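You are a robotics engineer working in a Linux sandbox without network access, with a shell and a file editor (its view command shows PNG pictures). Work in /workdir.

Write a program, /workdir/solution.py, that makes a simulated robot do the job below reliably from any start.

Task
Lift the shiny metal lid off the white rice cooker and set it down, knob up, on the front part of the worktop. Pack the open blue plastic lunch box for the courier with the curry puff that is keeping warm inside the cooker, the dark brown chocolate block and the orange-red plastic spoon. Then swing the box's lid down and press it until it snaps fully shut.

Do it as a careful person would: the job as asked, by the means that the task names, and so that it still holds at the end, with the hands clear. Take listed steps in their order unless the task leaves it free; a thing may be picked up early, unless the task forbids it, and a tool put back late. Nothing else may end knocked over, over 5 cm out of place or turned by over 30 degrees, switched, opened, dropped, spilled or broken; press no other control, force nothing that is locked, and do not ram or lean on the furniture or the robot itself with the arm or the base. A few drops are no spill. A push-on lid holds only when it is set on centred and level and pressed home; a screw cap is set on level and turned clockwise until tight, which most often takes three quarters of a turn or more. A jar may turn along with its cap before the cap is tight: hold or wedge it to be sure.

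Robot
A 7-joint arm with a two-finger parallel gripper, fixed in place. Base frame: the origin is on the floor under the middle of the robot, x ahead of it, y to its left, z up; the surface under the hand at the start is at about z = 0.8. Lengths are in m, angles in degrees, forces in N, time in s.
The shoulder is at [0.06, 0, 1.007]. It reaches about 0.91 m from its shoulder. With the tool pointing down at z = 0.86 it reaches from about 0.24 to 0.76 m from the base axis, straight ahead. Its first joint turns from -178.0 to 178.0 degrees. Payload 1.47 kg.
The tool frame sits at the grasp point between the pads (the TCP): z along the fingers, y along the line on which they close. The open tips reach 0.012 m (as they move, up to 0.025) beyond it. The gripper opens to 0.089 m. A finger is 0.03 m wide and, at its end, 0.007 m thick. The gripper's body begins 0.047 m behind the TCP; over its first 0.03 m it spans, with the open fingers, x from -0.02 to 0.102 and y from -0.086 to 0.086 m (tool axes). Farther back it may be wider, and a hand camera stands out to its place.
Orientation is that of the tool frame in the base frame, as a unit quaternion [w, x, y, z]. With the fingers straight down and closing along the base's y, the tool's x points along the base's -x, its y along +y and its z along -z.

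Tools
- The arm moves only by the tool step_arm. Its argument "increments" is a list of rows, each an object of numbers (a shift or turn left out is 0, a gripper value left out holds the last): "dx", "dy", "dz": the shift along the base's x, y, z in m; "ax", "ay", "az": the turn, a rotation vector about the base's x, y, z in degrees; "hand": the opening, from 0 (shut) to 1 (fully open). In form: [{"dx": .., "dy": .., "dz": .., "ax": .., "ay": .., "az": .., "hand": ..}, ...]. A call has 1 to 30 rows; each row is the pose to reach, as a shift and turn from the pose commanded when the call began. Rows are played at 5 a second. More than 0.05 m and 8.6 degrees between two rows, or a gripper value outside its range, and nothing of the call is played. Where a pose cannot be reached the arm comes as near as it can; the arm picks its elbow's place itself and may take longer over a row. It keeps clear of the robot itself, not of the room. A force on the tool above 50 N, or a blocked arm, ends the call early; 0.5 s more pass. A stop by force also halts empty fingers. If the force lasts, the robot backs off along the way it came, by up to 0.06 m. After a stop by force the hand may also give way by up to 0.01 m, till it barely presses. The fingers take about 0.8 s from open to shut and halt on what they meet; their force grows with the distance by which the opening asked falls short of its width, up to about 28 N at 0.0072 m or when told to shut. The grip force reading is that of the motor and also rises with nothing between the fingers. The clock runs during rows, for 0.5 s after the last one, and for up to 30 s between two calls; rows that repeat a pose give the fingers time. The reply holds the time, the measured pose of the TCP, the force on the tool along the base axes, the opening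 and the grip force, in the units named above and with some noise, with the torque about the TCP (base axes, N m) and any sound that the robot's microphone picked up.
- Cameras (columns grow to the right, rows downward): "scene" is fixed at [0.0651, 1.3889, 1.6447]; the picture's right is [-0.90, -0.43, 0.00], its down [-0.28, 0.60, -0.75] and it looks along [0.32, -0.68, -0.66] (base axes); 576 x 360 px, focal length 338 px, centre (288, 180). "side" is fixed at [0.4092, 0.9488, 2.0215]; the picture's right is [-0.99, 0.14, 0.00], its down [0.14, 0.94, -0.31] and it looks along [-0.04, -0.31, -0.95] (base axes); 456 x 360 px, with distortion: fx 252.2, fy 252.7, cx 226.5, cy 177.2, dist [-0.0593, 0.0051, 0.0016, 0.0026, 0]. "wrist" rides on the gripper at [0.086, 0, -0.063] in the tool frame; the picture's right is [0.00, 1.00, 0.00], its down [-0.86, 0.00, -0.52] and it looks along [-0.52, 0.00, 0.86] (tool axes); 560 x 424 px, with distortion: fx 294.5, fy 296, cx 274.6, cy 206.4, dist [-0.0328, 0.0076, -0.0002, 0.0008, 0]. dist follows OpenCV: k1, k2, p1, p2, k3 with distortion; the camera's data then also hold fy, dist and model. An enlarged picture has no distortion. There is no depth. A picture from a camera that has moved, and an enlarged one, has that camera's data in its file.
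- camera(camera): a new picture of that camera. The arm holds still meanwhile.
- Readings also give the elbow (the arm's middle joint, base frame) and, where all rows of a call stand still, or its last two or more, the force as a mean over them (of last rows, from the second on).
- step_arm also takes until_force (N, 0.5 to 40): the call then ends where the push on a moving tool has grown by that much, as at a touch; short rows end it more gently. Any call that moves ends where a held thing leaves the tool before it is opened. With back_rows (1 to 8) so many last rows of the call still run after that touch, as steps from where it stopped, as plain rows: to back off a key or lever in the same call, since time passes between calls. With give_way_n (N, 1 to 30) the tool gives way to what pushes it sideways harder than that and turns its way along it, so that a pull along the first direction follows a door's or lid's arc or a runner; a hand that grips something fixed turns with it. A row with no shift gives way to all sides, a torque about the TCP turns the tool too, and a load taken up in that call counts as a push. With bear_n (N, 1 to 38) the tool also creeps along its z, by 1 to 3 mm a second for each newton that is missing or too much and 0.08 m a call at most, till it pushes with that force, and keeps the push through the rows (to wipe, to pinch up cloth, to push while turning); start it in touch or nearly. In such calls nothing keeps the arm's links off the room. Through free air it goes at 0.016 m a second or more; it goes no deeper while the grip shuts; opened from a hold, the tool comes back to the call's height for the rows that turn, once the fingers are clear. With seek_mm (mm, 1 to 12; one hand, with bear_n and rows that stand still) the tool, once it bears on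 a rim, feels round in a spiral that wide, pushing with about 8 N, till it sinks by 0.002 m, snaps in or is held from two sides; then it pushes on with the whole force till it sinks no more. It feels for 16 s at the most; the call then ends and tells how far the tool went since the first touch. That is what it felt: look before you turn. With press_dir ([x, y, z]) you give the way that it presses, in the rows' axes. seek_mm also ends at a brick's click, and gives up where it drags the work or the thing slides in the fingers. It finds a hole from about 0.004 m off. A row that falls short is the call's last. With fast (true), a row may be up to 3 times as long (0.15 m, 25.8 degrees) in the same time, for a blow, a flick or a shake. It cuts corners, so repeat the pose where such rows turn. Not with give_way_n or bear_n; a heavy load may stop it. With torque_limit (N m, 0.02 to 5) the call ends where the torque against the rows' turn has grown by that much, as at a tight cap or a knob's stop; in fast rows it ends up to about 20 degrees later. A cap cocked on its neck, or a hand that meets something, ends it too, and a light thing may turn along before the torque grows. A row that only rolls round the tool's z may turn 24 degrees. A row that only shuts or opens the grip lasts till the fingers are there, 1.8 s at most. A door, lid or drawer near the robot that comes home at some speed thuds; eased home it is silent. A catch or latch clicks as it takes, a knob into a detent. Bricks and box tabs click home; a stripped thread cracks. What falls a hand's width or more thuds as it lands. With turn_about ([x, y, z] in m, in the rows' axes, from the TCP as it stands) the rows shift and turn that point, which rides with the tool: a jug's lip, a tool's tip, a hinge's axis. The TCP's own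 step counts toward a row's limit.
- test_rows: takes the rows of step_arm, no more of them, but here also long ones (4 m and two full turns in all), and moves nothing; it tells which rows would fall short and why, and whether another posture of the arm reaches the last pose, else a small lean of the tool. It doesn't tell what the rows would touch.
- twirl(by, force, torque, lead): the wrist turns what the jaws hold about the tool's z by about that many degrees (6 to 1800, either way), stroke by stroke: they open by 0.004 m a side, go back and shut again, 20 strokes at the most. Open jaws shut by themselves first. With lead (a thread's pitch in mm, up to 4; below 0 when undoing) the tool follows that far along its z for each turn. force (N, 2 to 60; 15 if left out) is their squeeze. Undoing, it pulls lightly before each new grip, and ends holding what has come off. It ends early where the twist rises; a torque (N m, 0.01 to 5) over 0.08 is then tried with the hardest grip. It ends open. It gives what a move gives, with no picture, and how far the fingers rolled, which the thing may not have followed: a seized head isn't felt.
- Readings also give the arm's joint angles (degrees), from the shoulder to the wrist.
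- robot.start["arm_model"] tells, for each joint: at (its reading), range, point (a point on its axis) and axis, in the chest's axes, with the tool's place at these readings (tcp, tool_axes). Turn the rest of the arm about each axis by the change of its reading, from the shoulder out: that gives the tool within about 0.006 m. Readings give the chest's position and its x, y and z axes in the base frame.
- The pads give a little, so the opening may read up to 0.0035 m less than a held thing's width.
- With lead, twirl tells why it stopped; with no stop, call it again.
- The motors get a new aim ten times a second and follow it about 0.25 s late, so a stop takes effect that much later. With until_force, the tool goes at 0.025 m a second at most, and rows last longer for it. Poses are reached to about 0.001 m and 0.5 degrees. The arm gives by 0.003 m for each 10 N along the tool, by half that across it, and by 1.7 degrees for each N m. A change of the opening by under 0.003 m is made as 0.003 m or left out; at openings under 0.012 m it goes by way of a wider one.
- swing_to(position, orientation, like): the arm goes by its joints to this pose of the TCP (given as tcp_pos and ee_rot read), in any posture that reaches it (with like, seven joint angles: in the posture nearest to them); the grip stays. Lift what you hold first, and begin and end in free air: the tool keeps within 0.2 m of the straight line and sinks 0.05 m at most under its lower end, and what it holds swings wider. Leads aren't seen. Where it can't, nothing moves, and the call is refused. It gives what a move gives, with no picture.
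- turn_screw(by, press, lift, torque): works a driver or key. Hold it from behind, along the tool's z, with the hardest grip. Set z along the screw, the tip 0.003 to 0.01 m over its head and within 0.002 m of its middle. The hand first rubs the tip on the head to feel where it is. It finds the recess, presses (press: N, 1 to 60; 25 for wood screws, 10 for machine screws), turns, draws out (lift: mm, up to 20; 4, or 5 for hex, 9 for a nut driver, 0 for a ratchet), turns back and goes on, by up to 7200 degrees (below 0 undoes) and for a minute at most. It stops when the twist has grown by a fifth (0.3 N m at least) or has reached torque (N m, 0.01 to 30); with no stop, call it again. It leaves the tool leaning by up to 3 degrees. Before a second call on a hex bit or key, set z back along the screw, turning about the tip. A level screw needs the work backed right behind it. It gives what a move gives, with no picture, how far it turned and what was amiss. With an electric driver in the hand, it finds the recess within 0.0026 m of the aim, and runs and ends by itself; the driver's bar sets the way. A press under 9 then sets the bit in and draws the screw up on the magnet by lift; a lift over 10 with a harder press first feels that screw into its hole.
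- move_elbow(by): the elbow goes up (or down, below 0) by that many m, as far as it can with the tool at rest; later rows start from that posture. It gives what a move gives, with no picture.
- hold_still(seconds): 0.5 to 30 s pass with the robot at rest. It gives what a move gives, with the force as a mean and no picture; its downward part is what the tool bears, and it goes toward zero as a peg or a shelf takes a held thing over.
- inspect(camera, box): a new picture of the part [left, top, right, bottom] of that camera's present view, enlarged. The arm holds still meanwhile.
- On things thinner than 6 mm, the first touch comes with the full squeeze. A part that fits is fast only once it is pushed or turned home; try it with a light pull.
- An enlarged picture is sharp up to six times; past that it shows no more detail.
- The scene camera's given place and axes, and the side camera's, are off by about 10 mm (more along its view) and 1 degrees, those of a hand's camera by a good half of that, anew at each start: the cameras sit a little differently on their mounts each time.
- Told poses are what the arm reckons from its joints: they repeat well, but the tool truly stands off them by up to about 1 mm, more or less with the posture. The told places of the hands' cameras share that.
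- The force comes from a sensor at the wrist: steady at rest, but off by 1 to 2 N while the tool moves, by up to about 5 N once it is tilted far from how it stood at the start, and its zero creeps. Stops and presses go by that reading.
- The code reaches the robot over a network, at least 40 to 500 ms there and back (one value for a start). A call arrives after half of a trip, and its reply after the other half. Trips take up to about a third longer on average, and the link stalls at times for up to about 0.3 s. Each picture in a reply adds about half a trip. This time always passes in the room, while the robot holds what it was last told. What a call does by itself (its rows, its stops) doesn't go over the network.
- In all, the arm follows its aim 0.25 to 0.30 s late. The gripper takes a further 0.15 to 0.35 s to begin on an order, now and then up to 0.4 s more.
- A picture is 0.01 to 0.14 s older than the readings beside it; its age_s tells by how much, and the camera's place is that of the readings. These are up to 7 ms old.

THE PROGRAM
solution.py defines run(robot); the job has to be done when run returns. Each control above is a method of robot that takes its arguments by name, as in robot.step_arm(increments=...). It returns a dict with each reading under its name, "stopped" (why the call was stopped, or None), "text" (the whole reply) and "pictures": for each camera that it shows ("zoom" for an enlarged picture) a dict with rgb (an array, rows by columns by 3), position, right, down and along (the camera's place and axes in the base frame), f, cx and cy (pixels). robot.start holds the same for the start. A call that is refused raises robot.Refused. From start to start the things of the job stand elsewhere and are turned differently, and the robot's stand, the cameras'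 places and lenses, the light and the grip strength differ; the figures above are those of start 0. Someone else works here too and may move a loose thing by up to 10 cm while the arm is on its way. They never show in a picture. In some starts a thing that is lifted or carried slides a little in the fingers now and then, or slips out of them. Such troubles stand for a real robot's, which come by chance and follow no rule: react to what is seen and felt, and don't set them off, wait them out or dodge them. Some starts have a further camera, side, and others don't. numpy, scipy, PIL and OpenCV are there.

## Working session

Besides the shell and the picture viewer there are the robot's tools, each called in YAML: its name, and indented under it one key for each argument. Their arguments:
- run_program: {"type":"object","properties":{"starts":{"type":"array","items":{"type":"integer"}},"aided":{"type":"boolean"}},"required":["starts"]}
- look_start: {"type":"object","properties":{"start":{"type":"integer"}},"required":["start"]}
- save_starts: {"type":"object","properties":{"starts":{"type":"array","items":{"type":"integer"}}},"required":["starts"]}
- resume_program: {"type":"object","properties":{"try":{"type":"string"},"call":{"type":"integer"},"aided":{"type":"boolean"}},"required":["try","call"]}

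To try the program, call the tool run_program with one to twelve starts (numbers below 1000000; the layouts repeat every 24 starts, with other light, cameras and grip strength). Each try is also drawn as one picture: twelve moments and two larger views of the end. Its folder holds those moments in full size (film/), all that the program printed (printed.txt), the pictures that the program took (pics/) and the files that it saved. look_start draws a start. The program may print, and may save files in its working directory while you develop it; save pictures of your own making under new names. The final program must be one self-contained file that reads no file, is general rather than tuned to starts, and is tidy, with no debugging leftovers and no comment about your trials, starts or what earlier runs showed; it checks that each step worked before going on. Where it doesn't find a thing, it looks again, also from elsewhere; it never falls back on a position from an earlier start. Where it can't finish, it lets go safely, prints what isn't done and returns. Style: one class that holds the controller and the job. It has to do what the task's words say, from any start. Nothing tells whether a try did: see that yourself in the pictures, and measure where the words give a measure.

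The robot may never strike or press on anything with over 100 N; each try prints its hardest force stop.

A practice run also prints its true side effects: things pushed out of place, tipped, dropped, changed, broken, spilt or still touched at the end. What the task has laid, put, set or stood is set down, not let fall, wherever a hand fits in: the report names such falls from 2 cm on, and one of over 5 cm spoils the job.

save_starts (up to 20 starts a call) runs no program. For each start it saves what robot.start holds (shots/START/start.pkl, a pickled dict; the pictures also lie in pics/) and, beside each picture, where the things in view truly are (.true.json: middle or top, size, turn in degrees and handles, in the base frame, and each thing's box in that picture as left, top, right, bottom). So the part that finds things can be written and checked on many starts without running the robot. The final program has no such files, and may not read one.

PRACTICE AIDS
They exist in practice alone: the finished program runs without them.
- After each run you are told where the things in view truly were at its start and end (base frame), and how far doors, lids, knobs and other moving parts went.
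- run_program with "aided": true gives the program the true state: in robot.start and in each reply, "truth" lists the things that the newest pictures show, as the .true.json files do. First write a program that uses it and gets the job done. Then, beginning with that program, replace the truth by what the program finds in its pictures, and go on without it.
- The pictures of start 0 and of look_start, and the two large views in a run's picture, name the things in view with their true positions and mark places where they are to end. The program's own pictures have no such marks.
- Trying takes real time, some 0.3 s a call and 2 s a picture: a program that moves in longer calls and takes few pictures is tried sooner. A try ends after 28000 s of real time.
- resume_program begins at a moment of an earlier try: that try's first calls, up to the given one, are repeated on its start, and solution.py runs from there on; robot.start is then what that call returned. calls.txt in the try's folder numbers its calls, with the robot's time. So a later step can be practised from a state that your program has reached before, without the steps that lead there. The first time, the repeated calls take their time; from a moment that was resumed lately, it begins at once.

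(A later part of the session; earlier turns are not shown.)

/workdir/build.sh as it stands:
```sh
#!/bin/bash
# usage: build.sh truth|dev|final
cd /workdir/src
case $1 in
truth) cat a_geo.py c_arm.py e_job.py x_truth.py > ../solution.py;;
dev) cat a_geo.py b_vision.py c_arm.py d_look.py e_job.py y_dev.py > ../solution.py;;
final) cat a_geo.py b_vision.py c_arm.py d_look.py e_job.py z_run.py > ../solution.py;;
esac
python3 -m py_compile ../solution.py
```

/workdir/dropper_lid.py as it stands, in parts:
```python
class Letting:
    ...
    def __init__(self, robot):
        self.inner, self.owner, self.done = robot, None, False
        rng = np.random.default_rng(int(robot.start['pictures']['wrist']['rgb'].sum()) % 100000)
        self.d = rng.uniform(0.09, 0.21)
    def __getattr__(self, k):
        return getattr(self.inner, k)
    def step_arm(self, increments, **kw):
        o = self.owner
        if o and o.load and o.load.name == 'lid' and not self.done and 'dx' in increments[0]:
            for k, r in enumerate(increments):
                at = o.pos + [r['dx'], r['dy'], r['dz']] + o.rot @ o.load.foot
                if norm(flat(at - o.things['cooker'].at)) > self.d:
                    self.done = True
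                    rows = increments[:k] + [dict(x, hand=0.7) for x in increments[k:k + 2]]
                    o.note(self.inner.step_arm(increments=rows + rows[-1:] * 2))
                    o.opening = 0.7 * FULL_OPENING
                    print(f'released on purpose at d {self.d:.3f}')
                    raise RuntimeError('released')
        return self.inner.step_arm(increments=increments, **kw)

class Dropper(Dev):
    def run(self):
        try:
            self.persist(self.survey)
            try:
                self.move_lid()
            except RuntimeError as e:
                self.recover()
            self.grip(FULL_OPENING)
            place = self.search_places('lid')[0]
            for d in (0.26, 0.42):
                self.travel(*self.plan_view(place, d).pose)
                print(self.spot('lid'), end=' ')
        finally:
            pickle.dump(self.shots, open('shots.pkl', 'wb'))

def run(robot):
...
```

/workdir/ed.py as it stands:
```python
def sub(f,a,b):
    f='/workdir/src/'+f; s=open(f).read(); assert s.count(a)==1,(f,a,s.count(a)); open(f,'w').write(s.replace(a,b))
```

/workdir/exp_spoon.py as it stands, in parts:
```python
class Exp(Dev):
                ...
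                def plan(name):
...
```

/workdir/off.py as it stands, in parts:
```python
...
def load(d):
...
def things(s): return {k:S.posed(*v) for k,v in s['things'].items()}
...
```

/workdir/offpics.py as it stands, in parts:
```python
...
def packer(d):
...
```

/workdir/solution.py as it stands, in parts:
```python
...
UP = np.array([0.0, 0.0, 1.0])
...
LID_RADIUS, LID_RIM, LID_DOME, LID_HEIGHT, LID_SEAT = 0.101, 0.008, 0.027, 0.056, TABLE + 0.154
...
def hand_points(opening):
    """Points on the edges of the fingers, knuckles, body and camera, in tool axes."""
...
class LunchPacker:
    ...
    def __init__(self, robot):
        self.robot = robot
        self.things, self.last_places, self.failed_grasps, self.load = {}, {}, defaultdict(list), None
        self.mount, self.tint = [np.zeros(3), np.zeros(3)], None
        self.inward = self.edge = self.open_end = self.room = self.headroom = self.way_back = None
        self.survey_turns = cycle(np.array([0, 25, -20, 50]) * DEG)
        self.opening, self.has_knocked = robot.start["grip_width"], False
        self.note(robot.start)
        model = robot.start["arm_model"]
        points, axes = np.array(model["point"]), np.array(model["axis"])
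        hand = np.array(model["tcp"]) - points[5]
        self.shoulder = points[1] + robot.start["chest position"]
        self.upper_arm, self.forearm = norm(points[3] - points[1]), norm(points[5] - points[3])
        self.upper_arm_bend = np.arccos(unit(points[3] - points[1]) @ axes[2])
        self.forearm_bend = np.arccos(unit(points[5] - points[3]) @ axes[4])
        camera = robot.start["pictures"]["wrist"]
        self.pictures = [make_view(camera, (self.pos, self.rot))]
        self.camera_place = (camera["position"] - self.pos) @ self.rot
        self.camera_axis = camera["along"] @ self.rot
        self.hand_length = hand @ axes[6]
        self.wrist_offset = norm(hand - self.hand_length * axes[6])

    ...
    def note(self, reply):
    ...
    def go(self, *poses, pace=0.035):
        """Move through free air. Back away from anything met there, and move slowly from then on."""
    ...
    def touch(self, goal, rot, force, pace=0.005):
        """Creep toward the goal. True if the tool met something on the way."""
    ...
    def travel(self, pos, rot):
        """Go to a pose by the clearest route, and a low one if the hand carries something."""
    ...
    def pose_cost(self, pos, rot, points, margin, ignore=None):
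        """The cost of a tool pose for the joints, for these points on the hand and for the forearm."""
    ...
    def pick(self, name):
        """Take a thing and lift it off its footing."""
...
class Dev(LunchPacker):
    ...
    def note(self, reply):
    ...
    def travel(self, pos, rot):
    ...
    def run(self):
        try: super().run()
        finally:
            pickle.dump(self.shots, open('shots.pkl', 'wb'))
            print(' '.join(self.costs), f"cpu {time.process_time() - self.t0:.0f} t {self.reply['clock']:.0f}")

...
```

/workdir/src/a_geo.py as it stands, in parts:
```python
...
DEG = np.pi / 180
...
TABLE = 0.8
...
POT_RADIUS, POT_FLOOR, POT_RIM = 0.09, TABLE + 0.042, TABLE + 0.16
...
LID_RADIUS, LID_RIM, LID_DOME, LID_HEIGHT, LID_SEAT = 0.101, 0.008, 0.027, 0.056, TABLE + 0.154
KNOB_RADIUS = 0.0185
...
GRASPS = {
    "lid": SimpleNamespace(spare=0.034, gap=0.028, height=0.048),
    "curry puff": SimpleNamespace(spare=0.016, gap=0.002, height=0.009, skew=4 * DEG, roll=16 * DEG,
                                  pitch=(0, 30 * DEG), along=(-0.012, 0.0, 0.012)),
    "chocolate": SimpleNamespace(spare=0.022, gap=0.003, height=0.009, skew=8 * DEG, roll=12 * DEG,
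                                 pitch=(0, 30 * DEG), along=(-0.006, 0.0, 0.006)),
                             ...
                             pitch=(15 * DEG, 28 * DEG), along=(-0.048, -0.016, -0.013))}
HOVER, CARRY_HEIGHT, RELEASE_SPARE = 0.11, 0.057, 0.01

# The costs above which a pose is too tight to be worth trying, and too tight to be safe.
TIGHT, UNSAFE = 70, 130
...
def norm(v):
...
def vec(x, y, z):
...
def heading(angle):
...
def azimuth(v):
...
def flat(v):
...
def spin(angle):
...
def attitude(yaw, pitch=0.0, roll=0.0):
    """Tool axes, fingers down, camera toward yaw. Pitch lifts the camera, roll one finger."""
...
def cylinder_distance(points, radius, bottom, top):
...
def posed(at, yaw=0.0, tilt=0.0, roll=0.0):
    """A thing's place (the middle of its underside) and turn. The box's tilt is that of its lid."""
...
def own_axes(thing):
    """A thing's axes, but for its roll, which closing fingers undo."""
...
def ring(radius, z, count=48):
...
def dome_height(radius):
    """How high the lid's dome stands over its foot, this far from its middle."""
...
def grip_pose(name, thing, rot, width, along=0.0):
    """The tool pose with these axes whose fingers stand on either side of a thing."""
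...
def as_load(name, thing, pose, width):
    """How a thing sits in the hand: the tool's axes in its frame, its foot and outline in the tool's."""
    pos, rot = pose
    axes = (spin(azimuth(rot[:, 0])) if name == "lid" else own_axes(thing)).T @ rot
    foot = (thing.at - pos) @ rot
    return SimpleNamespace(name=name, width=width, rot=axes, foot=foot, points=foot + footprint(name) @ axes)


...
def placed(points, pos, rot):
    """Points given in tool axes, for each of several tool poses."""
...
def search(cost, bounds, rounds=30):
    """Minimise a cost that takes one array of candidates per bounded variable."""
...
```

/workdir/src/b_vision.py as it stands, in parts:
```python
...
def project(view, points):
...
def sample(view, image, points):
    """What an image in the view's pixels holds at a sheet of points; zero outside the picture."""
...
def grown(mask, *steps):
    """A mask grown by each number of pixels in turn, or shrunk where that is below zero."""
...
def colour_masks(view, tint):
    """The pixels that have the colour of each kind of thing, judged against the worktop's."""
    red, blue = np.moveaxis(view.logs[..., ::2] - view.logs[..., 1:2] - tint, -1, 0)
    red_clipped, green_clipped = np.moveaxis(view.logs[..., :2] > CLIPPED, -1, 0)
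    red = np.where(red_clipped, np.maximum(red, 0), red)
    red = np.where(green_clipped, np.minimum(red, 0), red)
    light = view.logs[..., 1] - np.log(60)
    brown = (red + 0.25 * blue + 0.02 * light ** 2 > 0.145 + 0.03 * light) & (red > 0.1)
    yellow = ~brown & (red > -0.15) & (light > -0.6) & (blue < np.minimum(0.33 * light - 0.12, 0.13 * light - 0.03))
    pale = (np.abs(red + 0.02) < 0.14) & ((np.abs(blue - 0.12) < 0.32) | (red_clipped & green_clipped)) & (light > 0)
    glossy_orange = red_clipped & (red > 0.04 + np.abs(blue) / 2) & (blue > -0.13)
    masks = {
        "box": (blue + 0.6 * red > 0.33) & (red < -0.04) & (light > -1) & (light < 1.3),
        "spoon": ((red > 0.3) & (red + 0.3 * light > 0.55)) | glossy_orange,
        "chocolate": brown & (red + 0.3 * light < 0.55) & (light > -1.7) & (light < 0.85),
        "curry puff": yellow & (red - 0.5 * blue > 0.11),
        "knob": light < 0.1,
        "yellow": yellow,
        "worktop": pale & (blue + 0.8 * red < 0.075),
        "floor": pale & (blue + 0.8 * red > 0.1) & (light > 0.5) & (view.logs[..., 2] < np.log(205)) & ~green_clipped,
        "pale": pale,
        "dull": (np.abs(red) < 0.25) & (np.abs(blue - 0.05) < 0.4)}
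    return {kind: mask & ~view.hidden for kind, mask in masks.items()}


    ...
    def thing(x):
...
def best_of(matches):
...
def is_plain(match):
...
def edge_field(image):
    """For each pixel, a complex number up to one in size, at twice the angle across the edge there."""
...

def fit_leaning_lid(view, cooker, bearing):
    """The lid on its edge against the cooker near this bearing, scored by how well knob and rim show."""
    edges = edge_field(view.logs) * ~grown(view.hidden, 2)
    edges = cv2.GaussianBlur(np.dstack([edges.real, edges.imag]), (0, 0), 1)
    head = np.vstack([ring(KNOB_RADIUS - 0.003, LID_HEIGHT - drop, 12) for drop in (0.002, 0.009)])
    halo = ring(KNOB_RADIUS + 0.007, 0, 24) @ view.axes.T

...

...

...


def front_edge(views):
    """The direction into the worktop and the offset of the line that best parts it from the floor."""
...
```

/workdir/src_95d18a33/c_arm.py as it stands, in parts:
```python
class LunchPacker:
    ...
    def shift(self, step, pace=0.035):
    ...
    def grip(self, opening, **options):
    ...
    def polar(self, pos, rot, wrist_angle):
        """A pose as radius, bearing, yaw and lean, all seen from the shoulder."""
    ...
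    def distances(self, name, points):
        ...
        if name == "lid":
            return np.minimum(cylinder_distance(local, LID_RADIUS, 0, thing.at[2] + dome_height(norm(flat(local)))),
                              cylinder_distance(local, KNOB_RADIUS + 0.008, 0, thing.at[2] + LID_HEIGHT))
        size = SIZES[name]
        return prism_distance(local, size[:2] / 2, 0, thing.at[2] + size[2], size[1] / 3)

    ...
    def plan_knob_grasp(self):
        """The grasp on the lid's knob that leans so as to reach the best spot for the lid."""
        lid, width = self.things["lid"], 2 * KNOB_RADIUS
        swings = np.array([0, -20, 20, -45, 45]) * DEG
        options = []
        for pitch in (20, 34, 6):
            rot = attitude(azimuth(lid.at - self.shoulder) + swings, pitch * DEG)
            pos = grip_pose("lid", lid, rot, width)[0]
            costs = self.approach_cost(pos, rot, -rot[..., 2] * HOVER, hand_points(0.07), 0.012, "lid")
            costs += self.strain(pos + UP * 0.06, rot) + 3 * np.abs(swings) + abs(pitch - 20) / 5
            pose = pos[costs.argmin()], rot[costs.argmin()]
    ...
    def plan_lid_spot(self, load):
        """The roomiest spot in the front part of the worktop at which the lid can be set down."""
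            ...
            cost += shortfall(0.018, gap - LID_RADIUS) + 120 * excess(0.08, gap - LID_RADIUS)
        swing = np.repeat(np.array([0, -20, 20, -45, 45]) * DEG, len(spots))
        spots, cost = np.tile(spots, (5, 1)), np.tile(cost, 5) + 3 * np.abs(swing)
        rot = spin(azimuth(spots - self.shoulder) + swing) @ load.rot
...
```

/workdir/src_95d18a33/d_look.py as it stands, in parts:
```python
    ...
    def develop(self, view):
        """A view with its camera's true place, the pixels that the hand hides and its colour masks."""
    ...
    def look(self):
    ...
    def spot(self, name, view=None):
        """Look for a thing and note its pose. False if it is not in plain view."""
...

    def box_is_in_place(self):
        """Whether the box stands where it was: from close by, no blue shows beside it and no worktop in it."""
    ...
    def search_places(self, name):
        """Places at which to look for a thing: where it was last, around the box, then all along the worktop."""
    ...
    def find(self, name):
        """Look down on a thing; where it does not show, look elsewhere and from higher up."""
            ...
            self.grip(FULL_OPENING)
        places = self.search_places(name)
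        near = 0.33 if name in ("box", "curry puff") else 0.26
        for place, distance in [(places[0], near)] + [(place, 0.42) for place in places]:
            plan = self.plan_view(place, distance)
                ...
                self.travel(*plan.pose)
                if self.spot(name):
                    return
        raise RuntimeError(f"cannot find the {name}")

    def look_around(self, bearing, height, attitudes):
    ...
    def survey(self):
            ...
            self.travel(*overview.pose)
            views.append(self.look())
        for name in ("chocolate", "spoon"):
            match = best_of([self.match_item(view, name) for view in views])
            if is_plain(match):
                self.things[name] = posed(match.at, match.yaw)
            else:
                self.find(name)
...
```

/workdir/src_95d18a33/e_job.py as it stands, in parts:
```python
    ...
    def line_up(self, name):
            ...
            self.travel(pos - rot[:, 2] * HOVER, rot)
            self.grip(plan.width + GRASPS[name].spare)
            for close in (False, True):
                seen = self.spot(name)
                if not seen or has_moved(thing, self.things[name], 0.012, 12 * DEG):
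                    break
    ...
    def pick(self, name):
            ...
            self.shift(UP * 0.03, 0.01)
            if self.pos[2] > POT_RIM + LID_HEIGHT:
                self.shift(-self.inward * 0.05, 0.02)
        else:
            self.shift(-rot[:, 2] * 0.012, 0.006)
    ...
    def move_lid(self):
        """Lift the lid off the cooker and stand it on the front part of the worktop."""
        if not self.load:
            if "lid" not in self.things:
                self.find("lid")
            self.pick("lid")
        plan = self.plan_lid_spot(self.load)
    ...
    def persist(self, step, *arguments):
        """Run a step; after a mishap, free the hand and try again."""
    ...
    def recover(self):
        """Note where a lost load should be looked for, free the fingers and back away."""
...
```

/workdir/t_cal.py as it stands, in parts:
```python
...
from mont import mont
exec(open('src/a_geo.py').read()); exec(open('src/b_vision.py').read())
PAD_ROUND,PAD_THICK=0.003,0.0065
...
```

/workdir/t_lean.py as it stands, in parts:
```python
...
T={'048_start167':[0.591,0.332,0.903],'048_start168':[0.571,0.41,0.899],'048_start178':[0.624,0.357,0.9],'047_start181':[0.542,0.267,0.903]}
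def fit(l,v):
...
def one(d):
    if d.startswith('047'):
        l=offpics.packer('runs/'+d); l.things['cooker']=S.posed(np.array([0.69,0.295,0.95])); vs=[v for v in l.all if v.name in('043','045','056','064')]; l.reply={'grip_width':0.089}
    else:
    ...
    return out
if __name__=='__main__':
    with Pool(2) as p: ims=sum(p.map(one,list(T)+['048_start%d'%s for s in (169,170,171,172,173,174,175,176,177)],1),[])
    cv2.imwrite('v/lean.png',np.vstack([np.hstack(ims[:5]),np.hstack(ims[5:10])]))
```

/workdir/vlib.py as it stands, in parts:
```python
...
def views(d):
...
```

View /workdir/v/lean.png

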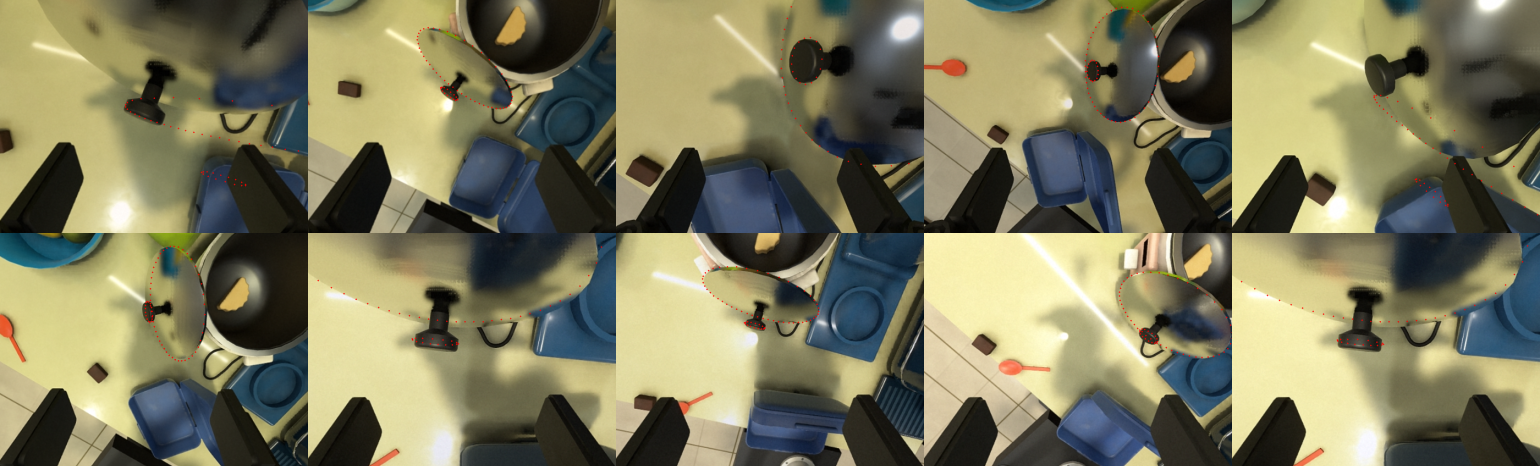

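```bash
cd /workdir && python3 - <<'E'
import re
s=open('src/b_vision.py').read()
a=s.index('def fit_leaning_lid'); b=s.index('def front_edge')
s=s[:a]+'''def fit_leaning_lid(views, cooker, bearing):
    """The lid on its edge against the cooker near this bearing, scored by how well knob and rim show in two views."""
    fields = [edge_field(view.logs) * ~grown(view.hidden, 2) for view in views]
    fields = [cv2.GaussianBlur(np.dstack([field.real, field.imag]), (0, 0), 1) for field in fields]
    knob = np.vstack([ring(radius, LID_HEIGHT - drop, 10) for radius, drop in [(0.015, 0.004), (0.004, 0.02)]])

    def lid(side, distance, skew, tilt):
        foot = cooker + heading(side) * distance[..., None] + vec(0, 0, LID_RADIUS * np.sin(tilt) - 0.002)
        return posed(foot, side + np.pi + skew, tilt)

    def scores(thing):
        head, rim = (placed(points, thing.at, own_axes(thing)) for points in (knob, ring(LID_RADIUS, LID_RIM)))
        for view, field in zip(views, fields):
            halo = head[:, :10].mean(axis=1, keepdims=True) + ring(KNOB_RADIUS + 0.007, 0, 24) @ view.axes.T
            dark, around = (sample(view, view.masks["knob"], points).mean(axis=-1) for points in (head, halo))
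            way = np.gradient(project(view, rim) @ [1j, 1], axis=-1)
            along_edges = -(sample(view, field, rim) @ [1, 1j] * np.exp(2j * -np.angle(way))).real
            yield dark * (1 - around), along_edges.mean(axis=-1)

    def cost(*x):
        return -np.sort([dark + 2 * rim for dark, rim in scores(lid(*x))], axis=0)[-2:].sum(axis=0)

    best, value = search(cost, [(bearing - 0.3, bearing + 0.3), (0.11, 0.19), (-0.45, 0.45), (0.8, 1.5)], 80)
    found = lid(*best)
    found.score, found.shown = -value / 4, 1.0
    found.parts = np.ravel(list(scores(lid(*best[:, None]))))
    return found


'''+s[b:]
s=s.replace('"knob": light < 0.1,','"knob": (light < 0.2) & ~brown & (red > -0.2) & (blue < 0.55),')
open('src/b_vision.py','w').write(s)
s=open('t_lean.py').read()
a=s.index('    out=[]\n'); b=s.index("if __name__")
s=s[:a]+'''    vs=[l.develop(v) for v in vs]; t=time.time(); m=fit(l,vs); ax=S.own_axes(m); out=[]
    err=np.round((m.at+ax[:,2]*0.028-T[d])*1000) if d in T else None
    print(d,round(m.score,2),np.round(m.parts,2),'tilt',round(m.tilt/S.DEG),'yaw',round(m.yaw/S.DEG),err,'%.1fs'%(time.time()-t),flush=True)
    for v in vs[:2]:
        im=v.rgb.astype(np.uint8)[...,::-1].copy(); im[v.masks['knob']]=(255,0,255)
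        for pts in (S.ring(S.LID_RADIUS,S.LID_RIM),S.ring(S.KNOB_RADIUS,S.LID_HEIGHT-0.005,16)):
            for p in S.project(v,S.placed(pts,m.at,ax)): cv2.circle(im,tuple(int(x) for x in p),1,(0,0,255),-1)
        if d in T: out.append(cv2.resize(im,None,fx=.55,fy=.55,interpolation=cv2.INTER_AREA))
    return out
'''+s[b:].replace('ims[:5]','ims[:4]').replace('ims[5:10]','ims[4:8]')
s=s.replace("('043','045','056','064')","('043','045','051','056','059')")
open('t_lean.py','w').write(s)
E
./build.sh dev; python3 t_lean.py | sort
```

```text
047_start181 0.87 [0.87 0.15 0.78 0.49 0.   0.12 0.88 0.42 0.04 0.23] tilt 72 yaw 0 [ 1.  2. -0.] 1.7s
048_start167 0.81 [0.92 0.21 0.78 0.56] tilt 70 yaw -8 [ 2. -0. -0.] 0.8s
048_start168 0.81 [0.88 0.19 0.92 0.53] tilt 63 yaw -43 [-3.  1.  2.] 0.9s
048_start169 0.4 [0.49 0.14 0.6  0.13] tilt 63 yaw 56 None 0.8s
048_start170 0.41 [0.   0.29 0.   0.53] tilt 81 yaw 80 None 0.8s
048_start171 0.34 [0.79 0.09 0.08 0.17] tilt 46 yaw 350 None 0.8s
048_start172 0.67 [0.   0.49 0.   0.84] tilt 75 yaw 91 None 0.6s
048_start173 0.43 [0.56 0.04 0.65 0.22] tilt 54 yaw 31 None 0.7s
048_start174 0.37 [0.93 0.19 0.   0.08] tilt 65 yaw -33 None 0.7s
048_start175 0.47 [0.52 0.06 0.9  0.18] tilt 78 yaw -21 None 0.7s
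048_start176 0.3 [0.05 0.08 0.61 0.19] tilt 83 yaw -37 None 0.7s
048_start177 0.38 [0.   0.25 0.   0.51] tilt 78 yaw 75 None 0.8s
048_start178 0.77 [0.92 0.21 0.91 0.41] tilt 65 yaw -45 [0. 2. 1.] 0.8s
```

View /workdir/v/lean.png

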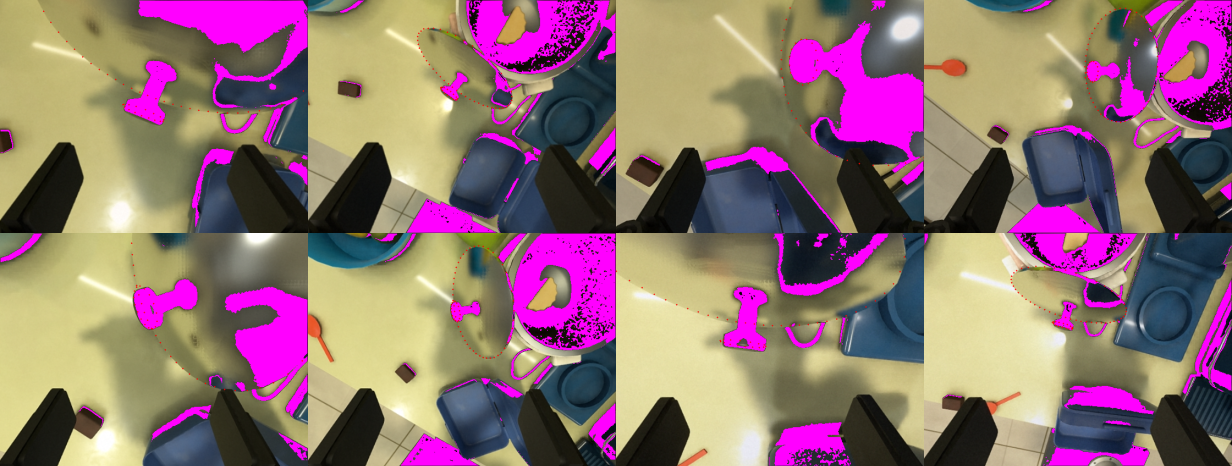

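```bash
cd /workdir && python3 - <<'E'
from ed import sub
s=open('src/b_vision.py').read()
a=s.index('def fit_leaning_lid'); b=s.index('def front_edge')
s=s[:a]+'''def fit_leaning_lid(views, cooker, bearing):
    """The lid on its edge against the cooker near this bearing, scored by how well two views show knob and rim."""
    fields = [edge_field(view.logs) * ~grown(view.hidden, 2) for view in views]
    fields = [cv2.GaussianBlur(np.dstack([field.real, field.imag]), (0, 0), 1) for field in fields]
    head, stem = ring(KNOB_RADIUS - 0.0035, LID_HEIGHT - 0.004, 10), ring(0.004, LID_HEIGHT - 0.02, 10)

    def lid(side, distance, skew, tilt):
        at = flat(cooker) + heading(side) * distance[..., None] + vec(0, 0, TABLE + LID_RADIUS * np.sin(tilt) - 0.002)
        return posed(at, side + np.pi + skew, tilt)

    def score(thing, view, field):
        pose = thing.at, own_axes(thing)
        knob, rim = placed(np.vstack([head, stem]), *pose), placed(ring(LID_RADIUS, LID_RIM), *pose)
        halo = placed(head, *pose).mean(axis=1, keepdims=True) + ring(KNOB_RADIUS + 0.007, 0, 24) @ view.axes.T
        on_knob, around = (sample(view, view.masks["knob"], points).mean(axis=-1) for points in (knob, halo))
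        way = np.angle(np.gradient(project(view, rim) @ [1j, 1], axis=-1))
        on_rim = -(sample(view, field, rim) @ [1, 1j] * np.exp(-2j * way)).real.mean(axis=-1)
        return on_knob * (1 - around) * (0.6 + on_rim)

    def cost(*x):
        return -np.sort([score(lid(*x), view, field) for view, field in zip(views, fields)], axis=0)[-2:].sum(axis=0)

    best, value = search(cost, [(bearing - 0.3, bearing + 0.3), (0.11, 0.19), (-0.45, 0.45), (0.8, 1.5)], 80)
    found = lid(*best)
    found.score, found.shown = -value / 2, 1.0
    return found


'''+s[b:]
open('src/b_vision.py','w').write(s)

sub('d_look.py','''        places = self.search_places(name)
        near = 0.33 if name in ("box", "curry puff") else 0.26
''','''        places, views = self.search_places(name), []
        near = 0.26 if name in ("chocolate", "spoon") else 0.33
''')
sub('d_look.py','''                if self.spot(name):
                    return
        raise RuntimeError(f"cannot find the {name}")
''','''                views.append(self.look())
                if self.spot(name, views[-1]):
                    return
        if name != "lid" or len(views) < 2 or not self.spot_leaning_lid(views):
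            raise RuntimeError(f"cannot find the {name}")
''')
sub('d_look.py','''    def box_is_in_place(self):''','''    def spot_leaning_lid(self, views):
        """Note the lid's pose if the views show it leaning against the front of the cooker."""
        bearings = azimuth(-self.inward) + np.array([-50, -25, 0, 25, 50]) * DEG
        match = best_of([fit_leaning_lid(views, self.things["cooker"].at, bearing) for bearing in bearings])
        if is_plain(match):
            self.things["lid"] = match
        return is_plain(match)

    def box_is_in_place(self):''')
sub('c_arm.py','''            return np.minimum(cylinder_distance(local, LID_RADIUS, 0, thing.at[2] + dome_height(norm(flat(local)))),
                              cylinder_distance(local, KNOB_RADIUS + 0.008, 0, thing.at[2] + LID_HEIGHT))
''','''            local = (points - thing.at) @ own_axes(thing)
            return np.minimum(cylinder_distance(local, LID_RADIUS, -0.2, dome_height(norm(flat(local)))),
                              cylinder_distance(local, KNOB_RADIUS + 0.008, 0, LID_HEIGHT))
''')
sub('c_arm.py','''        swings = np.array([0, -20, 20, -45, 45]) * DEG
        options = []
        for pitch in (20, 34, 6):
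            rot = attitude(azimuth(lid.at - self.shoulder) + swings, pitch * DEG)
            pos = grip_pose("lid", lid, rot, width)[0]
''','''        yaw, pitches = (lid.yaw, (-22, -34, -45)) if lid.tilt else (azimuth(lid.at - self.shoulder), (20, 34, 6))
        options = []
        for pitch in pitches:
            pos, rot = grip_pose("lid", lid, attitude(yaw + KNOB_TURNS, pitch * DEG), width)
''')
sub('c_arm.py','''3 * np.abs(swings) + abs(pitch - 20) / 5''','''3 * np.abs(KNOB_TURNS) + abs(pitch - pitches[0]) / 5''')
sub('c_arm.py','''        swing = np.repeat(np.array([0, -20, 20, -45, 45]) * DEG, len(spots))
''','''        leans_away = load.rot[2, 0] < 0
        swing = np.repeat(KNOB_TURNS * (2.5 if leans_away else 1), len(spots))
''')
sub('a_geo.py','''HOVER, CARRY_HEIGHT, RELEASE_SPARE = 0.11, 0.057, 0.01
''','''HOVER, CARRY_HEIGHT, RELEASE_SPARE = 0.11, 0.057, 0.01
KNOB_TURNS = np.array([0, -20, 20, -45, 45]) * DEG
''')
sub('a_geo.py','''    axes = (spin(azimuth(rot[:, 0])) if name == "lid" else own_axes(thing)).T @ rot
''','''    axes = own_axes(thing).T @ rot
    if name == "lid":
        axes = spin(-azimuth(axes[:, 0])) @ axes
''')
sub('e_job.py','''            self.grip(plan.width + GRASPS[name].spare)
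''','''            self.grip(plan.width + GRASPS[name].spare)
            if name == "lid" and thing.tilt:
                return pos, rot, plan.width
''')
sub('e_job.py','''            if "lid" not in self.things:
                self.find("lid")
''','''            if "lid" not in self.things or self.things["lid"].tilt:
                self.find("lid")
''')
sub('e_job.py','''            if self.pos[2] > POT_RIM + LID_HEIGHT:
                self.shift(-self.inward * 0.05, 0.02)
''','''            if self.pos[2] > POT_RIM - 0.04:
                self.shift(-self.inward * 0.05, 0.02)
''')
E
./build.sh dev
cat > t_lean2.py <<'E'
import sys,time,numpy as np,off,solution as S
from multiprocessing import Pool
T={'048_start167':[0.591,0.332,0.903],'048_start168':[0.571,0.41,0.899],'048_start178':[0.624,0.357,0.9]}
def one(d):
    l=off.packer('runs/'+d); l.things=off.things(l.sh[-1]); l.things.pop('lid',None); l.reply={'grip_width':0.089,'joint angles':[0]*7}
    l.open_end=np.cross(S.UP,l.inward)
    ok=l.spot_leaning_lid([l.develop(off.view(s)) for s in l.sh[-2:]])
    if not ok: return print(d,'no')
    m=l.things['lid']; p=l.plan_knob_grasp(); load=S.as_load('lid',m,p.pose,p.width); del l.things['lid']; sp=l.plan_lid_spot(load)
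    pol=lambda pose:np.round(l.polar(*pose,0)/[0.01,S.DEG,S.DEG,S.DEG,S.DEG])
    print(d,round(m.score,2),np.round((m.at+S.own_axes(m)[:,2]*0.028-T.get(d,0))*1000),'cost %.0f spot %.0f'%(p.cost,sp.cost),'rel pitch',round(np.arcsin(load.rot[2,0])/S.DEG),pol(p.pose),pol(sp.pose),np.round(sp.place.at,2))
if __name__=='__main__':
    with Pool(2) as p: p.map(one,list(T)+['048_start%d'%s for s in (169,170,171,172,173,174,175,176,177)],1)
E
python3 t_lean2.py | sort
```

```text
048_start167 0.82 [ 2. -0. -0.] cost 7 spot 7 rel pitch -22 [ 61.  33. -41. -32. -36.] [52. 49.  0.  0. 22.] [0.4 0.4 0.8]
048_start168 0.86 [-3.  1.  2.] cost 17 spot 16 rel pitch -22 [  65.   41. -100.  -41.  -13.] [ 64.  52. 112. -20.  -8.] [0.46 0.51 0.8 ]
048_start169 no
048_start170 no
048_start171 no
048_start172 no
048_start173 no
048_start174 no
048_start175 no
048_start176 no
048_start177 no
048_start178 0.83 [0. 2. 1.] cost 24 spot 23 rel pitch -22 [ 66.  34. -95. -41. -16.] [  66.   52. -112.   20.   -8.] [0.46 0.53 0.8 ]
```

```bash
cd /workdir && python3 - <<'E'
from ed import sub
sub('e_job.py','if self.pos[2] > POT_RIM - 0.04:','if self.pos[2] > POT_RIM + LID_HEIGHT:')
s=open('dropper_lid.py').read()
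s=s.replace("""        self.d = rng.uniform(0.09, 0.21)
""","""        self.d = rng.uniform(0.09, 0.21)
        self.slow = round(self.d, 3) not in (0.091, 0.182, 0.140)
        if self.slow: self.d = rng.uniform(0.1, 0.13)
""").replace("""                    o.note(self.inner""","""                    if self.slow: rows = increments[:k + 1] + [r, r, dict(r, hand=0.7)]
                    o.note(self.inner""")
a=s.index("            try:\n                self.move_lid()"); b=s.index("        finally:")
s=s[:a]+"""            try:
                self.move_lid()
            except RuntimeError as e:
                self.recover()
            self.find('lid')
            lid = self.things['lid']; print('found', np.round(lid.at, 3), round(lid.tilt / DEG), round(lid.score, 2))
            self.persist(self.move_lid)
            print('lid done')
        except RuntimeError as e:
            print('END', e)
"""+s[b:]
open('dropper_lid.py','w').write(s)
E
./build.sh dev && cat dropper_lid.py >> solution.py && python3 -m py_compile solution.py
```

```text
(no output)
```

run_program:
  starts: [167,168,178,169,173,174]

```text
start 167: the program ran to its end; ended at 91 s after 46 calls; force stops 0; side effects: rice lid was dropped, not set down; rice cooker lid was let fall 11 cm into its place; picture: runs/050_start167/film.png
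truly, at the start (base frame, m): rice cooker lid middle [0.74, 0.295, 0.982], turned -135.0 degrees; worktop top [0.45, 0.63, 0.8], turned 180.0 degrees; lunch box top [0.419, 0.146, 0.804], turned -172.0 degrees; chocolate block middle [0.448, 0.548, 0.81], turned -72.0 degrees; soup spoon middle [0.404, 0.671, 0.803], turned 41.0 degrees; lunch box lid middle [0.434, 0.035, 0.91], turned to 105.0 degrees (shut 0.0, open 105.0)
truly, at the end (base frame, m): rice cooker lid middle [0.456, 0.29, 0.832], turned -35.0 degrees; worktop top [0.45, 0.63, 0.8], turned 180.0 degrees; lunch box top [0.419, 0.146, 0.804], turned -172.0 degrees; chocolate block middle [0.448, 0.548, 0.81], turned -72.0 degrees; soup spoon middle [0.404, 0.671, 0.803], turned 41.0 degrees; lunch box lid middle [0.434, 0.035, 0.91], turned to 105.0 degrees (shut 0.0, open 105.0); cook lever middle [0.648, 0.387, 0.871], turned to -0.0 degrees (shut 0.0, open 16.0); lunch box middle [0.419, 0.146, 0.822], turned -172.0 degrees; canister lid middle [0.785, 0.49, 1.045], turned 180.0 degrees
truly, parts that move: lunch box lid turns from 0 (shut) to 105 (open) degrees: 105 at the start, 105 to 105 on the way, 105 at the end; mixer whisk turns from 0 (shut) to 360 (open) degrees: -0 at the start, -0 to -0 on the way, -0 at the end; water temperature dial turns from 0 (shut) to 240 (open) degrees: 0 at the start, 0 to 0 on the way, 0 at the end; dispenser tap turns from 0 (shut) to 60 (open) degrees: 0 at the start, 0 to 0 on the way, 0 at the end; mixer head turns from 0 (shut) to 52 (open) degrees: 52 at the start, 52 to 52 on the way, 52 at the end; cook lever turns from 0 (shut) to 16 (open) degrees: -0 at the start, -0 to -0 on the way, -0 at the end
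released on purpose at d 0.103
END cannot find the lid

start 168: the program ran to its end; ended at 100 s after 53 calls; force stops 0; side effects: rice lid was dropped, not set down; rice cooker lid was let fall 15 cm into its place; picture: runs/050_start168/film.png
truly, at the start (base frame, m): rice cooker lid middle [0.69, 0.295, 0.982], turned -135.0 degrees; worktop top [0.4, 0.63, 0.8], turned 180.0 degrees; lunch box top [0.315, 0.314, 0.804], turned -126.0 degrees; chocolate block middle [0.273, 0.489, 0.81], turned -83.0 degrees; soup spoon middle [0.311, 0.701, 0.803], turned -48.0 degrees; lunch box lid middle [0.405, 0.248, 0.91], turned to 105.0 degrees (shut 0.0, open 105.0); lunch box middle [0.315, 0.314, 0.821], turned -126.0 degrees
truly, at the end (base frame, m): rice cooker lid middle [0.44, 0.517, 0.832], turned -72.0 degrees; worktop top [0.4, 0.63, 0.8], turned 180.0 degrees; curry puff middle [0.69, 0.286, 0.853], turned 180.0 degrees; lunch box top [0.314, 0.313, 0.804], turned -126.0 degrees; chocolate block middle [0.273, 0.489, 0.81], turned -83.0 degrees; soup spoon middle [0.311, 0.701, 0.803], turned -48.0 degrees; lunch box lid middle [0.404, 0.247, 0.91], turned to 105.0 degrees (shut 0.0, open 105.0); mixer whisk middle [0.547, 0.05, 1.078], turned to -0.0 degrees (shut 0.0, open 360.0); water temperature dial middle [0.355, -0.19, 1.165], turned to 0.0 degrees (shut 0.0, open 240.0); lunch box middle [0.314, 0.313, 0.822], turned -126.0 degrees; dispenser tap middle [0.402, -0.19, 1.231], turned to 0.0 degrees (shut 0.0, open 60.0)
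truly, parts that move: lunch box lid turns from 0 (shut) to 105 (open) degrees: 105 at the start, 105 to 105 on the way, 105 at the end; mixer whisk turns from 0 (shut) to 360 (open) degrees: -0 at the start, -0 to -0 on the way, -0 at the end; water temperature dial turns from 0 (shut) to 240 (open) degrees: 0 at the start, 0 to 0 on the way, 0 at the end; dispenser tap turns from 0 (shut) to 60 (open) degrees: 0 at the start, 0 to 0 on the way, 0 at the end; mixer head turns from 0 (shut) to 52 (open) degrees: 52 at the start, 52 to 52 on the way, 52 at the end; cook lever turns from 0 (shut) to 16 (open) degrees: -0 at the start, -0 to -0 on the way, -0 at the end
released on purpose at d 0.103
END cannot find the lid

start 178: the program ran to its end; ended at 91 s after 45 calls; force stops 0; side effects: rice lid was dropped, not set down; rice cooker lid was let fall 15 cm into its place; picture: runs/050_start178/film.png
truly, at the start (base frame, m): rice cooker lid middle [0.74, 0.245, 0.982], turned -135.0 degrees; worktop top [0.45, 0.58, 0.8], turned 180.0 degrees; lunch box top [0.402, 0.173, 0.804], turned -122.0 degrees; chocolate block middle [0.402, 0.392, 0.81], turned 76.0 degrees; soup spoon middle [0.351, 0.621, 0.803], turned 54.0 degrees; lunch box lid middle [0.497, 0.114, 0.91], turned to 105.0 degrees (shut 0.0, open 105.0); lunch box middle [0.402, 0.173, 0.821], turned -122.0 degrees; cook lever middle [0.648, 0.337, 0.871], turned to -0.0 degrees (shut 0.0, open 16.0); mixer whisk middle [0.597, 0.0, 1.078], turned to -0.0 degrees (shut 0.0, open 360.0); canister lid middle [0.785, 0.44, 1.045], turned 180.0 degrees; rice cooker pot middle [0.74, 0.245, 0.899], turned -135.0 degrees; rice cooker middle [0.737, 0.248, 0.875],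 turned -135.0 degrees
truly, at the end (base frame, m): rice cooker lid middle [0.589, 0.407, 0.858], turned -94.0 degrees; worktop top [0.45, 0.58, 0.8], turned 180.0 degrees; lunch box top [0.402, 0.173, 0.804], turned -122.0 degrees; chocolate block middle [0.402, 0.392, 0.81], turned 76.0 degrees; soup spoon middle [0.351, 0.621, 0.803], turned 54.0 degrees; lunch box lid middle [0.497, 0.114, 0.91], turned to 105.0 degrees (shut 0.0, open 105.0); canister lid middle [0.785, 0.44, 1.045], turned 180.0 degrees; mango middle [0.671, 0.626, 0.888], turned -160.0 degrees; cook lever middle [0.649, 0.336, 0.858], turned to 16.0 degrees (shut 0.0, open 16.0); mango middle [0.679, 0.584, 0.837], turned 165.0 degrees; mango middle [0.637, 0.679, 0.842], turned -92.0 degrees; blue basin middle [0.675, 0.655, 0.849], turned 180.0 degrees; green canister middle [0.785, 0.44, 0.92], turned 180.0 degrees
truly, parts that move: lunch box lid turns from 0 (shut) to 105 (open) degrees: 105 at the start, 105 to 105 on the way, 105 at the end; cook lever turns from 0 (shut) to 16 (open) degrees: -0 at the start, -0 to 16 on the way, 16 at the end; mixer whisk turns from 0 (shut) to 360 (open) degrees: -0 at the start, -0 to -0 on the way, -0 at the end; mixer head turns from 0 (shut) to 52 (open) degrees: 52 at the start, 52 to 52 on the way, 52 at the end; water temperature dial turns from 0 (shut) to 240 (open) degrees: 0 at the start, 0 to 0 on the way, 0 at the end
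released on purpose at d 0.140
END cannot find the lid

start 169: the program ran to its end; ended at 103 s after 54 calls; force stops 0; side effects: rice lid was dropped, not set down; rice cooker lid was let fall 17 cm into its place; picture: runs/050_start169/film.png
truly, at the start (base frame, m): rice cooker lid middle [0.668, 0.378, 0.982], turned -90.0 degrees; worktop top [0.226, 0.41, 0.8], turned -135.0 degrees; lunch box top [0.491, 0.027, 0.804], turned -172.0 degrees; chocolate block middle [0.264, 0.286, 0.81], turned -31.0 degrees; soup spoon middle [0.182, 0.409, 0.803], turned 118.0 degrees; lunch box lid middle [0.506, -0.084, 0.91], turned to 105.0 degrees (shut 0.0, open 105.0); lunch box middle [0.491, 0.027, 0.821], turned -172.0 degrees
truly, at the end (base frame, m): rice cooker lid middle [0.398, 0.2, 0.832], turned 22.0 degrees; worktop top [0.226, 0.41, 0.8], turned -135.0 degrees; lunch box top [0.49, 0.023, 0.804], turned -171.0 degrees; chocolate block middle [0.264, 0.286, 0.81], turned -31.0 degrees; soup spoon middle [0.182, 0.409, 0.803], turned 118.0 degrees; lunch box lid middle [0.508, -0.087, 0.91], turned to 105.0 degrees (shut 0.0, open 105.0)
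truly, parts that move: lunch box lid turns from 0 (shut) to 105 (open) degrees: 105 at the start, 105 to 105 on the way, 105 at the end; mixer whisk turns from 0 (shut) to 360 (open) degrees: -0 at the start, -0 to -0 on the way, -0 at the end; cook lever turns from 0 (shut) to 16 (open) degrees: -0 at the start, -0 to -0 on the way, -0 at the end; mixer head turns from 0 (shut) to 52 (open) degrees: 52 at the start, 52 to 52 on the way, 52 at the end
released on purpose at d 0.112
END cannot find the lid

start 173: the program ran to its end; ended at 91 s after 46 calls; force stops 0; side effects: rice lid was dropped, not set down; rice cooker lid was let fall 16 cm into its place; picture: runs/050_start173/film.png
truly, at the start (base frame, m): rice cooker lid middle [0.74, 0.245, 0.982], turned -135.0 degrees; worktop top [0.45, 0.58, 0.8], turned 180.0 degrees; lunch box top [0.367, 0.22, 0.804], turned -134.0 degrees; chocolate block middle [0.359, 0.402, 0.81], turned 62.0 degrees; soup spoon middle [0.361, 0.548, 0.803], turned -179.0 degrees; lunch box lid middle [0.447, 0.142, 0.91], turned to 105.0 degrees (shut 0.0, open 105.0)
truly, at the end (base frame, m): rice cooker lid middle [0.563, 0.214, 0.832], turned -29.0 degrees; worktop top [0.45, 0.58, 0.8], turned 180.0 degrees; lunch box top [0.335, 0.213, 0.804], turned -145.0 degrees; chocolate block middle [0.359, 0.402, 0.81], turned 62.0 degrees; soup spoon middle [0.361, 0.548, 0.803], turned -179.0 degrees; lunch box lid middle [0.399, 0.121, 0.91], turned to 105.0 degrees (shut 0.0, open 105.0); lunch box middle [0.335, 0.213, 0.821], turned -145.0 degrees; cook lever middle [0.648, 0.337, 0.871], turned to -0.0 degrees (shut 0.0, open 16.0); canister lid middle [0.785, 0.44, 1.045], turned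 180.0 degrees
truly, parts that move: lunch box lid turns from 0 (shut) to 105 (open) degrees: 105 at the start, 105 to 105 on the way, 105 at the end; mixer whisk turns from 0 (shut) to 360 (open) degrees: -0 at the start, -0 to -0 on the way, -0 at the end; water temperature dial turns from 0 (shut) to 240 (open) degrees: 0 at the start, 0 to 0 on the way, 0 at the end; dispenser tap turns from 0 (shut) to 60 (open) degrees: 0 at the start, 0 to 0 on the way, 0 at the end; mixer head turns from 0 (shut) to 52 (open) degrees: 52 at the start, 52 to 52 on the way, 52 at the end; cook lever turns from 0 (shut) to 16 (open) degrees: -0 at the start, -0 to -0 on the way, -0 at the end
released on purpose at d 0.116
END cannot find the lid

start 174: the program ran to its end; ended at 117 s after 54 calls; force stops 0; side effects: none; picture: runs/050_start174/film.png
truly, at the start (base frame, m): rice cooker lid middle [0.69, -0.155, 0.982], turned -135.0 degrees; worktop top [0.4, 0.18, 0.8], turned 180.0 degrees; lunch box top [0.368, -0.279, 0.804], turned -71.0 degrees; chocolate block middle [0.368, 0.083, 0.81], turned -78.0 degrees; soup spoon middle [0.342, 0.207, 0.803], turned 159.0 degrees; lunch box lid middle [0.474, -0.243, 0.91], turned to 105.0 degrees (shut 0.0, open 105.0); canister lid middle [0.735, 0.04, 1.045], turned 180.0 degrees; cook lever middle [0.598, -0.063, 0.871], turned to -0.0 degrees (shut 0.0, open 16.0); mango middle [0.62, 0.226, 0.888], turned -160.0 degrees
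truly, at the end (base frame, m): rice cooker lid middle [0.389, 0.411, 0.828], turned -88.0 degrees; worktop top [0.4, 0.18, 0.8], turned 180.0 degrees; curry puff middle [0.69, -0.164, 0.853], turned 180.0 degrees; lunch box top [0.368, -0.279, 0.804], turned -71.0 degrees; chocolate block middle [0.368, 0.083, 0.81], turned -78.0 degrees; soup spoon middle [0.342, 0.207, 0.803], turned 159.0 degrees; lunch box lid middle [0.473, -0.243, 0.91], turned to 105.0 degrees (shut 0.0, open 105.0); mango middle [0.587, 0.279, 0.842], turned -92.0 degrees; mango middle [0.62, 0.226, 0.888], turned -160.0 degrees; blue basin middle [0.625, 0.255, 0.849], turned 180.0 degrees; mango middle [0.661, 0.288, 0.842], turned -83.0 degrees; mango middle [0.629, 0.184, 0.837], turned 165.0 degrees
truly, parts that move: lunch box lid turns from 0 (shut) to 105 (open) degrees: 105 at the start, 105 to 105 on the way, 105 at the end; cook lever turns from 0 (shut) to 16 (open) degrees: -0 at the start, -0 to -0 on the way, -0 at the end; mixer whisk turns from 0 (shut) to 360 (open) degrees: -0 at the start, -0 to -0 on the way, -0 at the end
released on purpose at d 0.110
found [ 0.566 -0.135  0.96 ] 0 1.05
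lid done
```

```bash
cd /workdir && cat > leaner.py <<'E'


class Leaner(Dev):
    """Practice only: leans the lid on the cooker, then lets the program recover."""
    def run(self):
        try:
            self.persist(self.survey)
            self.pick('lid')
            load, cooker, options = self.load, self.things['cooker'].at, []
            rng = np.random.default_rng(int(self.robot.start['pictures']['wrist']['rgb'].sum()) % 100000)
            for a in rng.uniform(-15, 55, 6) * DEG:
                side = azimuth(-self.inward) - a
                lid = posed(flat(cooker) + heading(side) * 0.178 + UP * (TABLE + 0.098), side + np.pi, 62 * DEG)
                for yaw in np.arange(-3, 4) * 0.4:
                    rot = own_axes(lid) @ spin(yaw) @ load.rot
                    pos = lid.at - rot @ load.foot
                    options.append((self.pose_cost(pos, rot, hand_points(0.06), 0.015), pos, rot))
            cost, pos, rot = min(options, key=lambda o: o[0])
            print('lean cost', round(float(cost)))
            self.travel(pos + UP * 0.06, rot)
            self.touch(pos - UP * 0.02, rot, 2)
            self.grip(0.075)
            self.go((self.pos - self.rot[:, 2] * 0.06, self.rot), pace=0.02)
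            self.shift(UP * 0.08)
            self.last_places['lid'], self.load = flat(pos) + UP * TABLE, None
            self.find('lid')
            lid = self.things['lid']; print('found', np.round(lid.at, 3), round(lid.tilt / DEG), round(lid.score, 2))
            self.persist(self.move_lid)
            print('lid done')
        except RuntimeError as e:
            print('END', e)
        finally:
            pickle.dump(self.shots, open('shots.pkl', 'wb'))

    def plan_knob_grasp(self):
        lid = self.things['lid']
        if lid.at[2] < LID_SEAT - 0.01 or lid.tilt:
            return super().plan_knob_grasp()
        pose = grip_pose('lid', lid, attitude(azimuth(lid.at - self.shoulder), 4 * DEG), 2 * KNOB_RADIUS)
        return SimpleNamespace(pose=pose, width=2 * KNOB_RADIUS, cost=0)

def run(robot):
    Leaner(robot).run()
E
./build.sh dev && cat leaner.py >> solution.py && python3 -m py_compile solution.py
```

```text
(no output)
```

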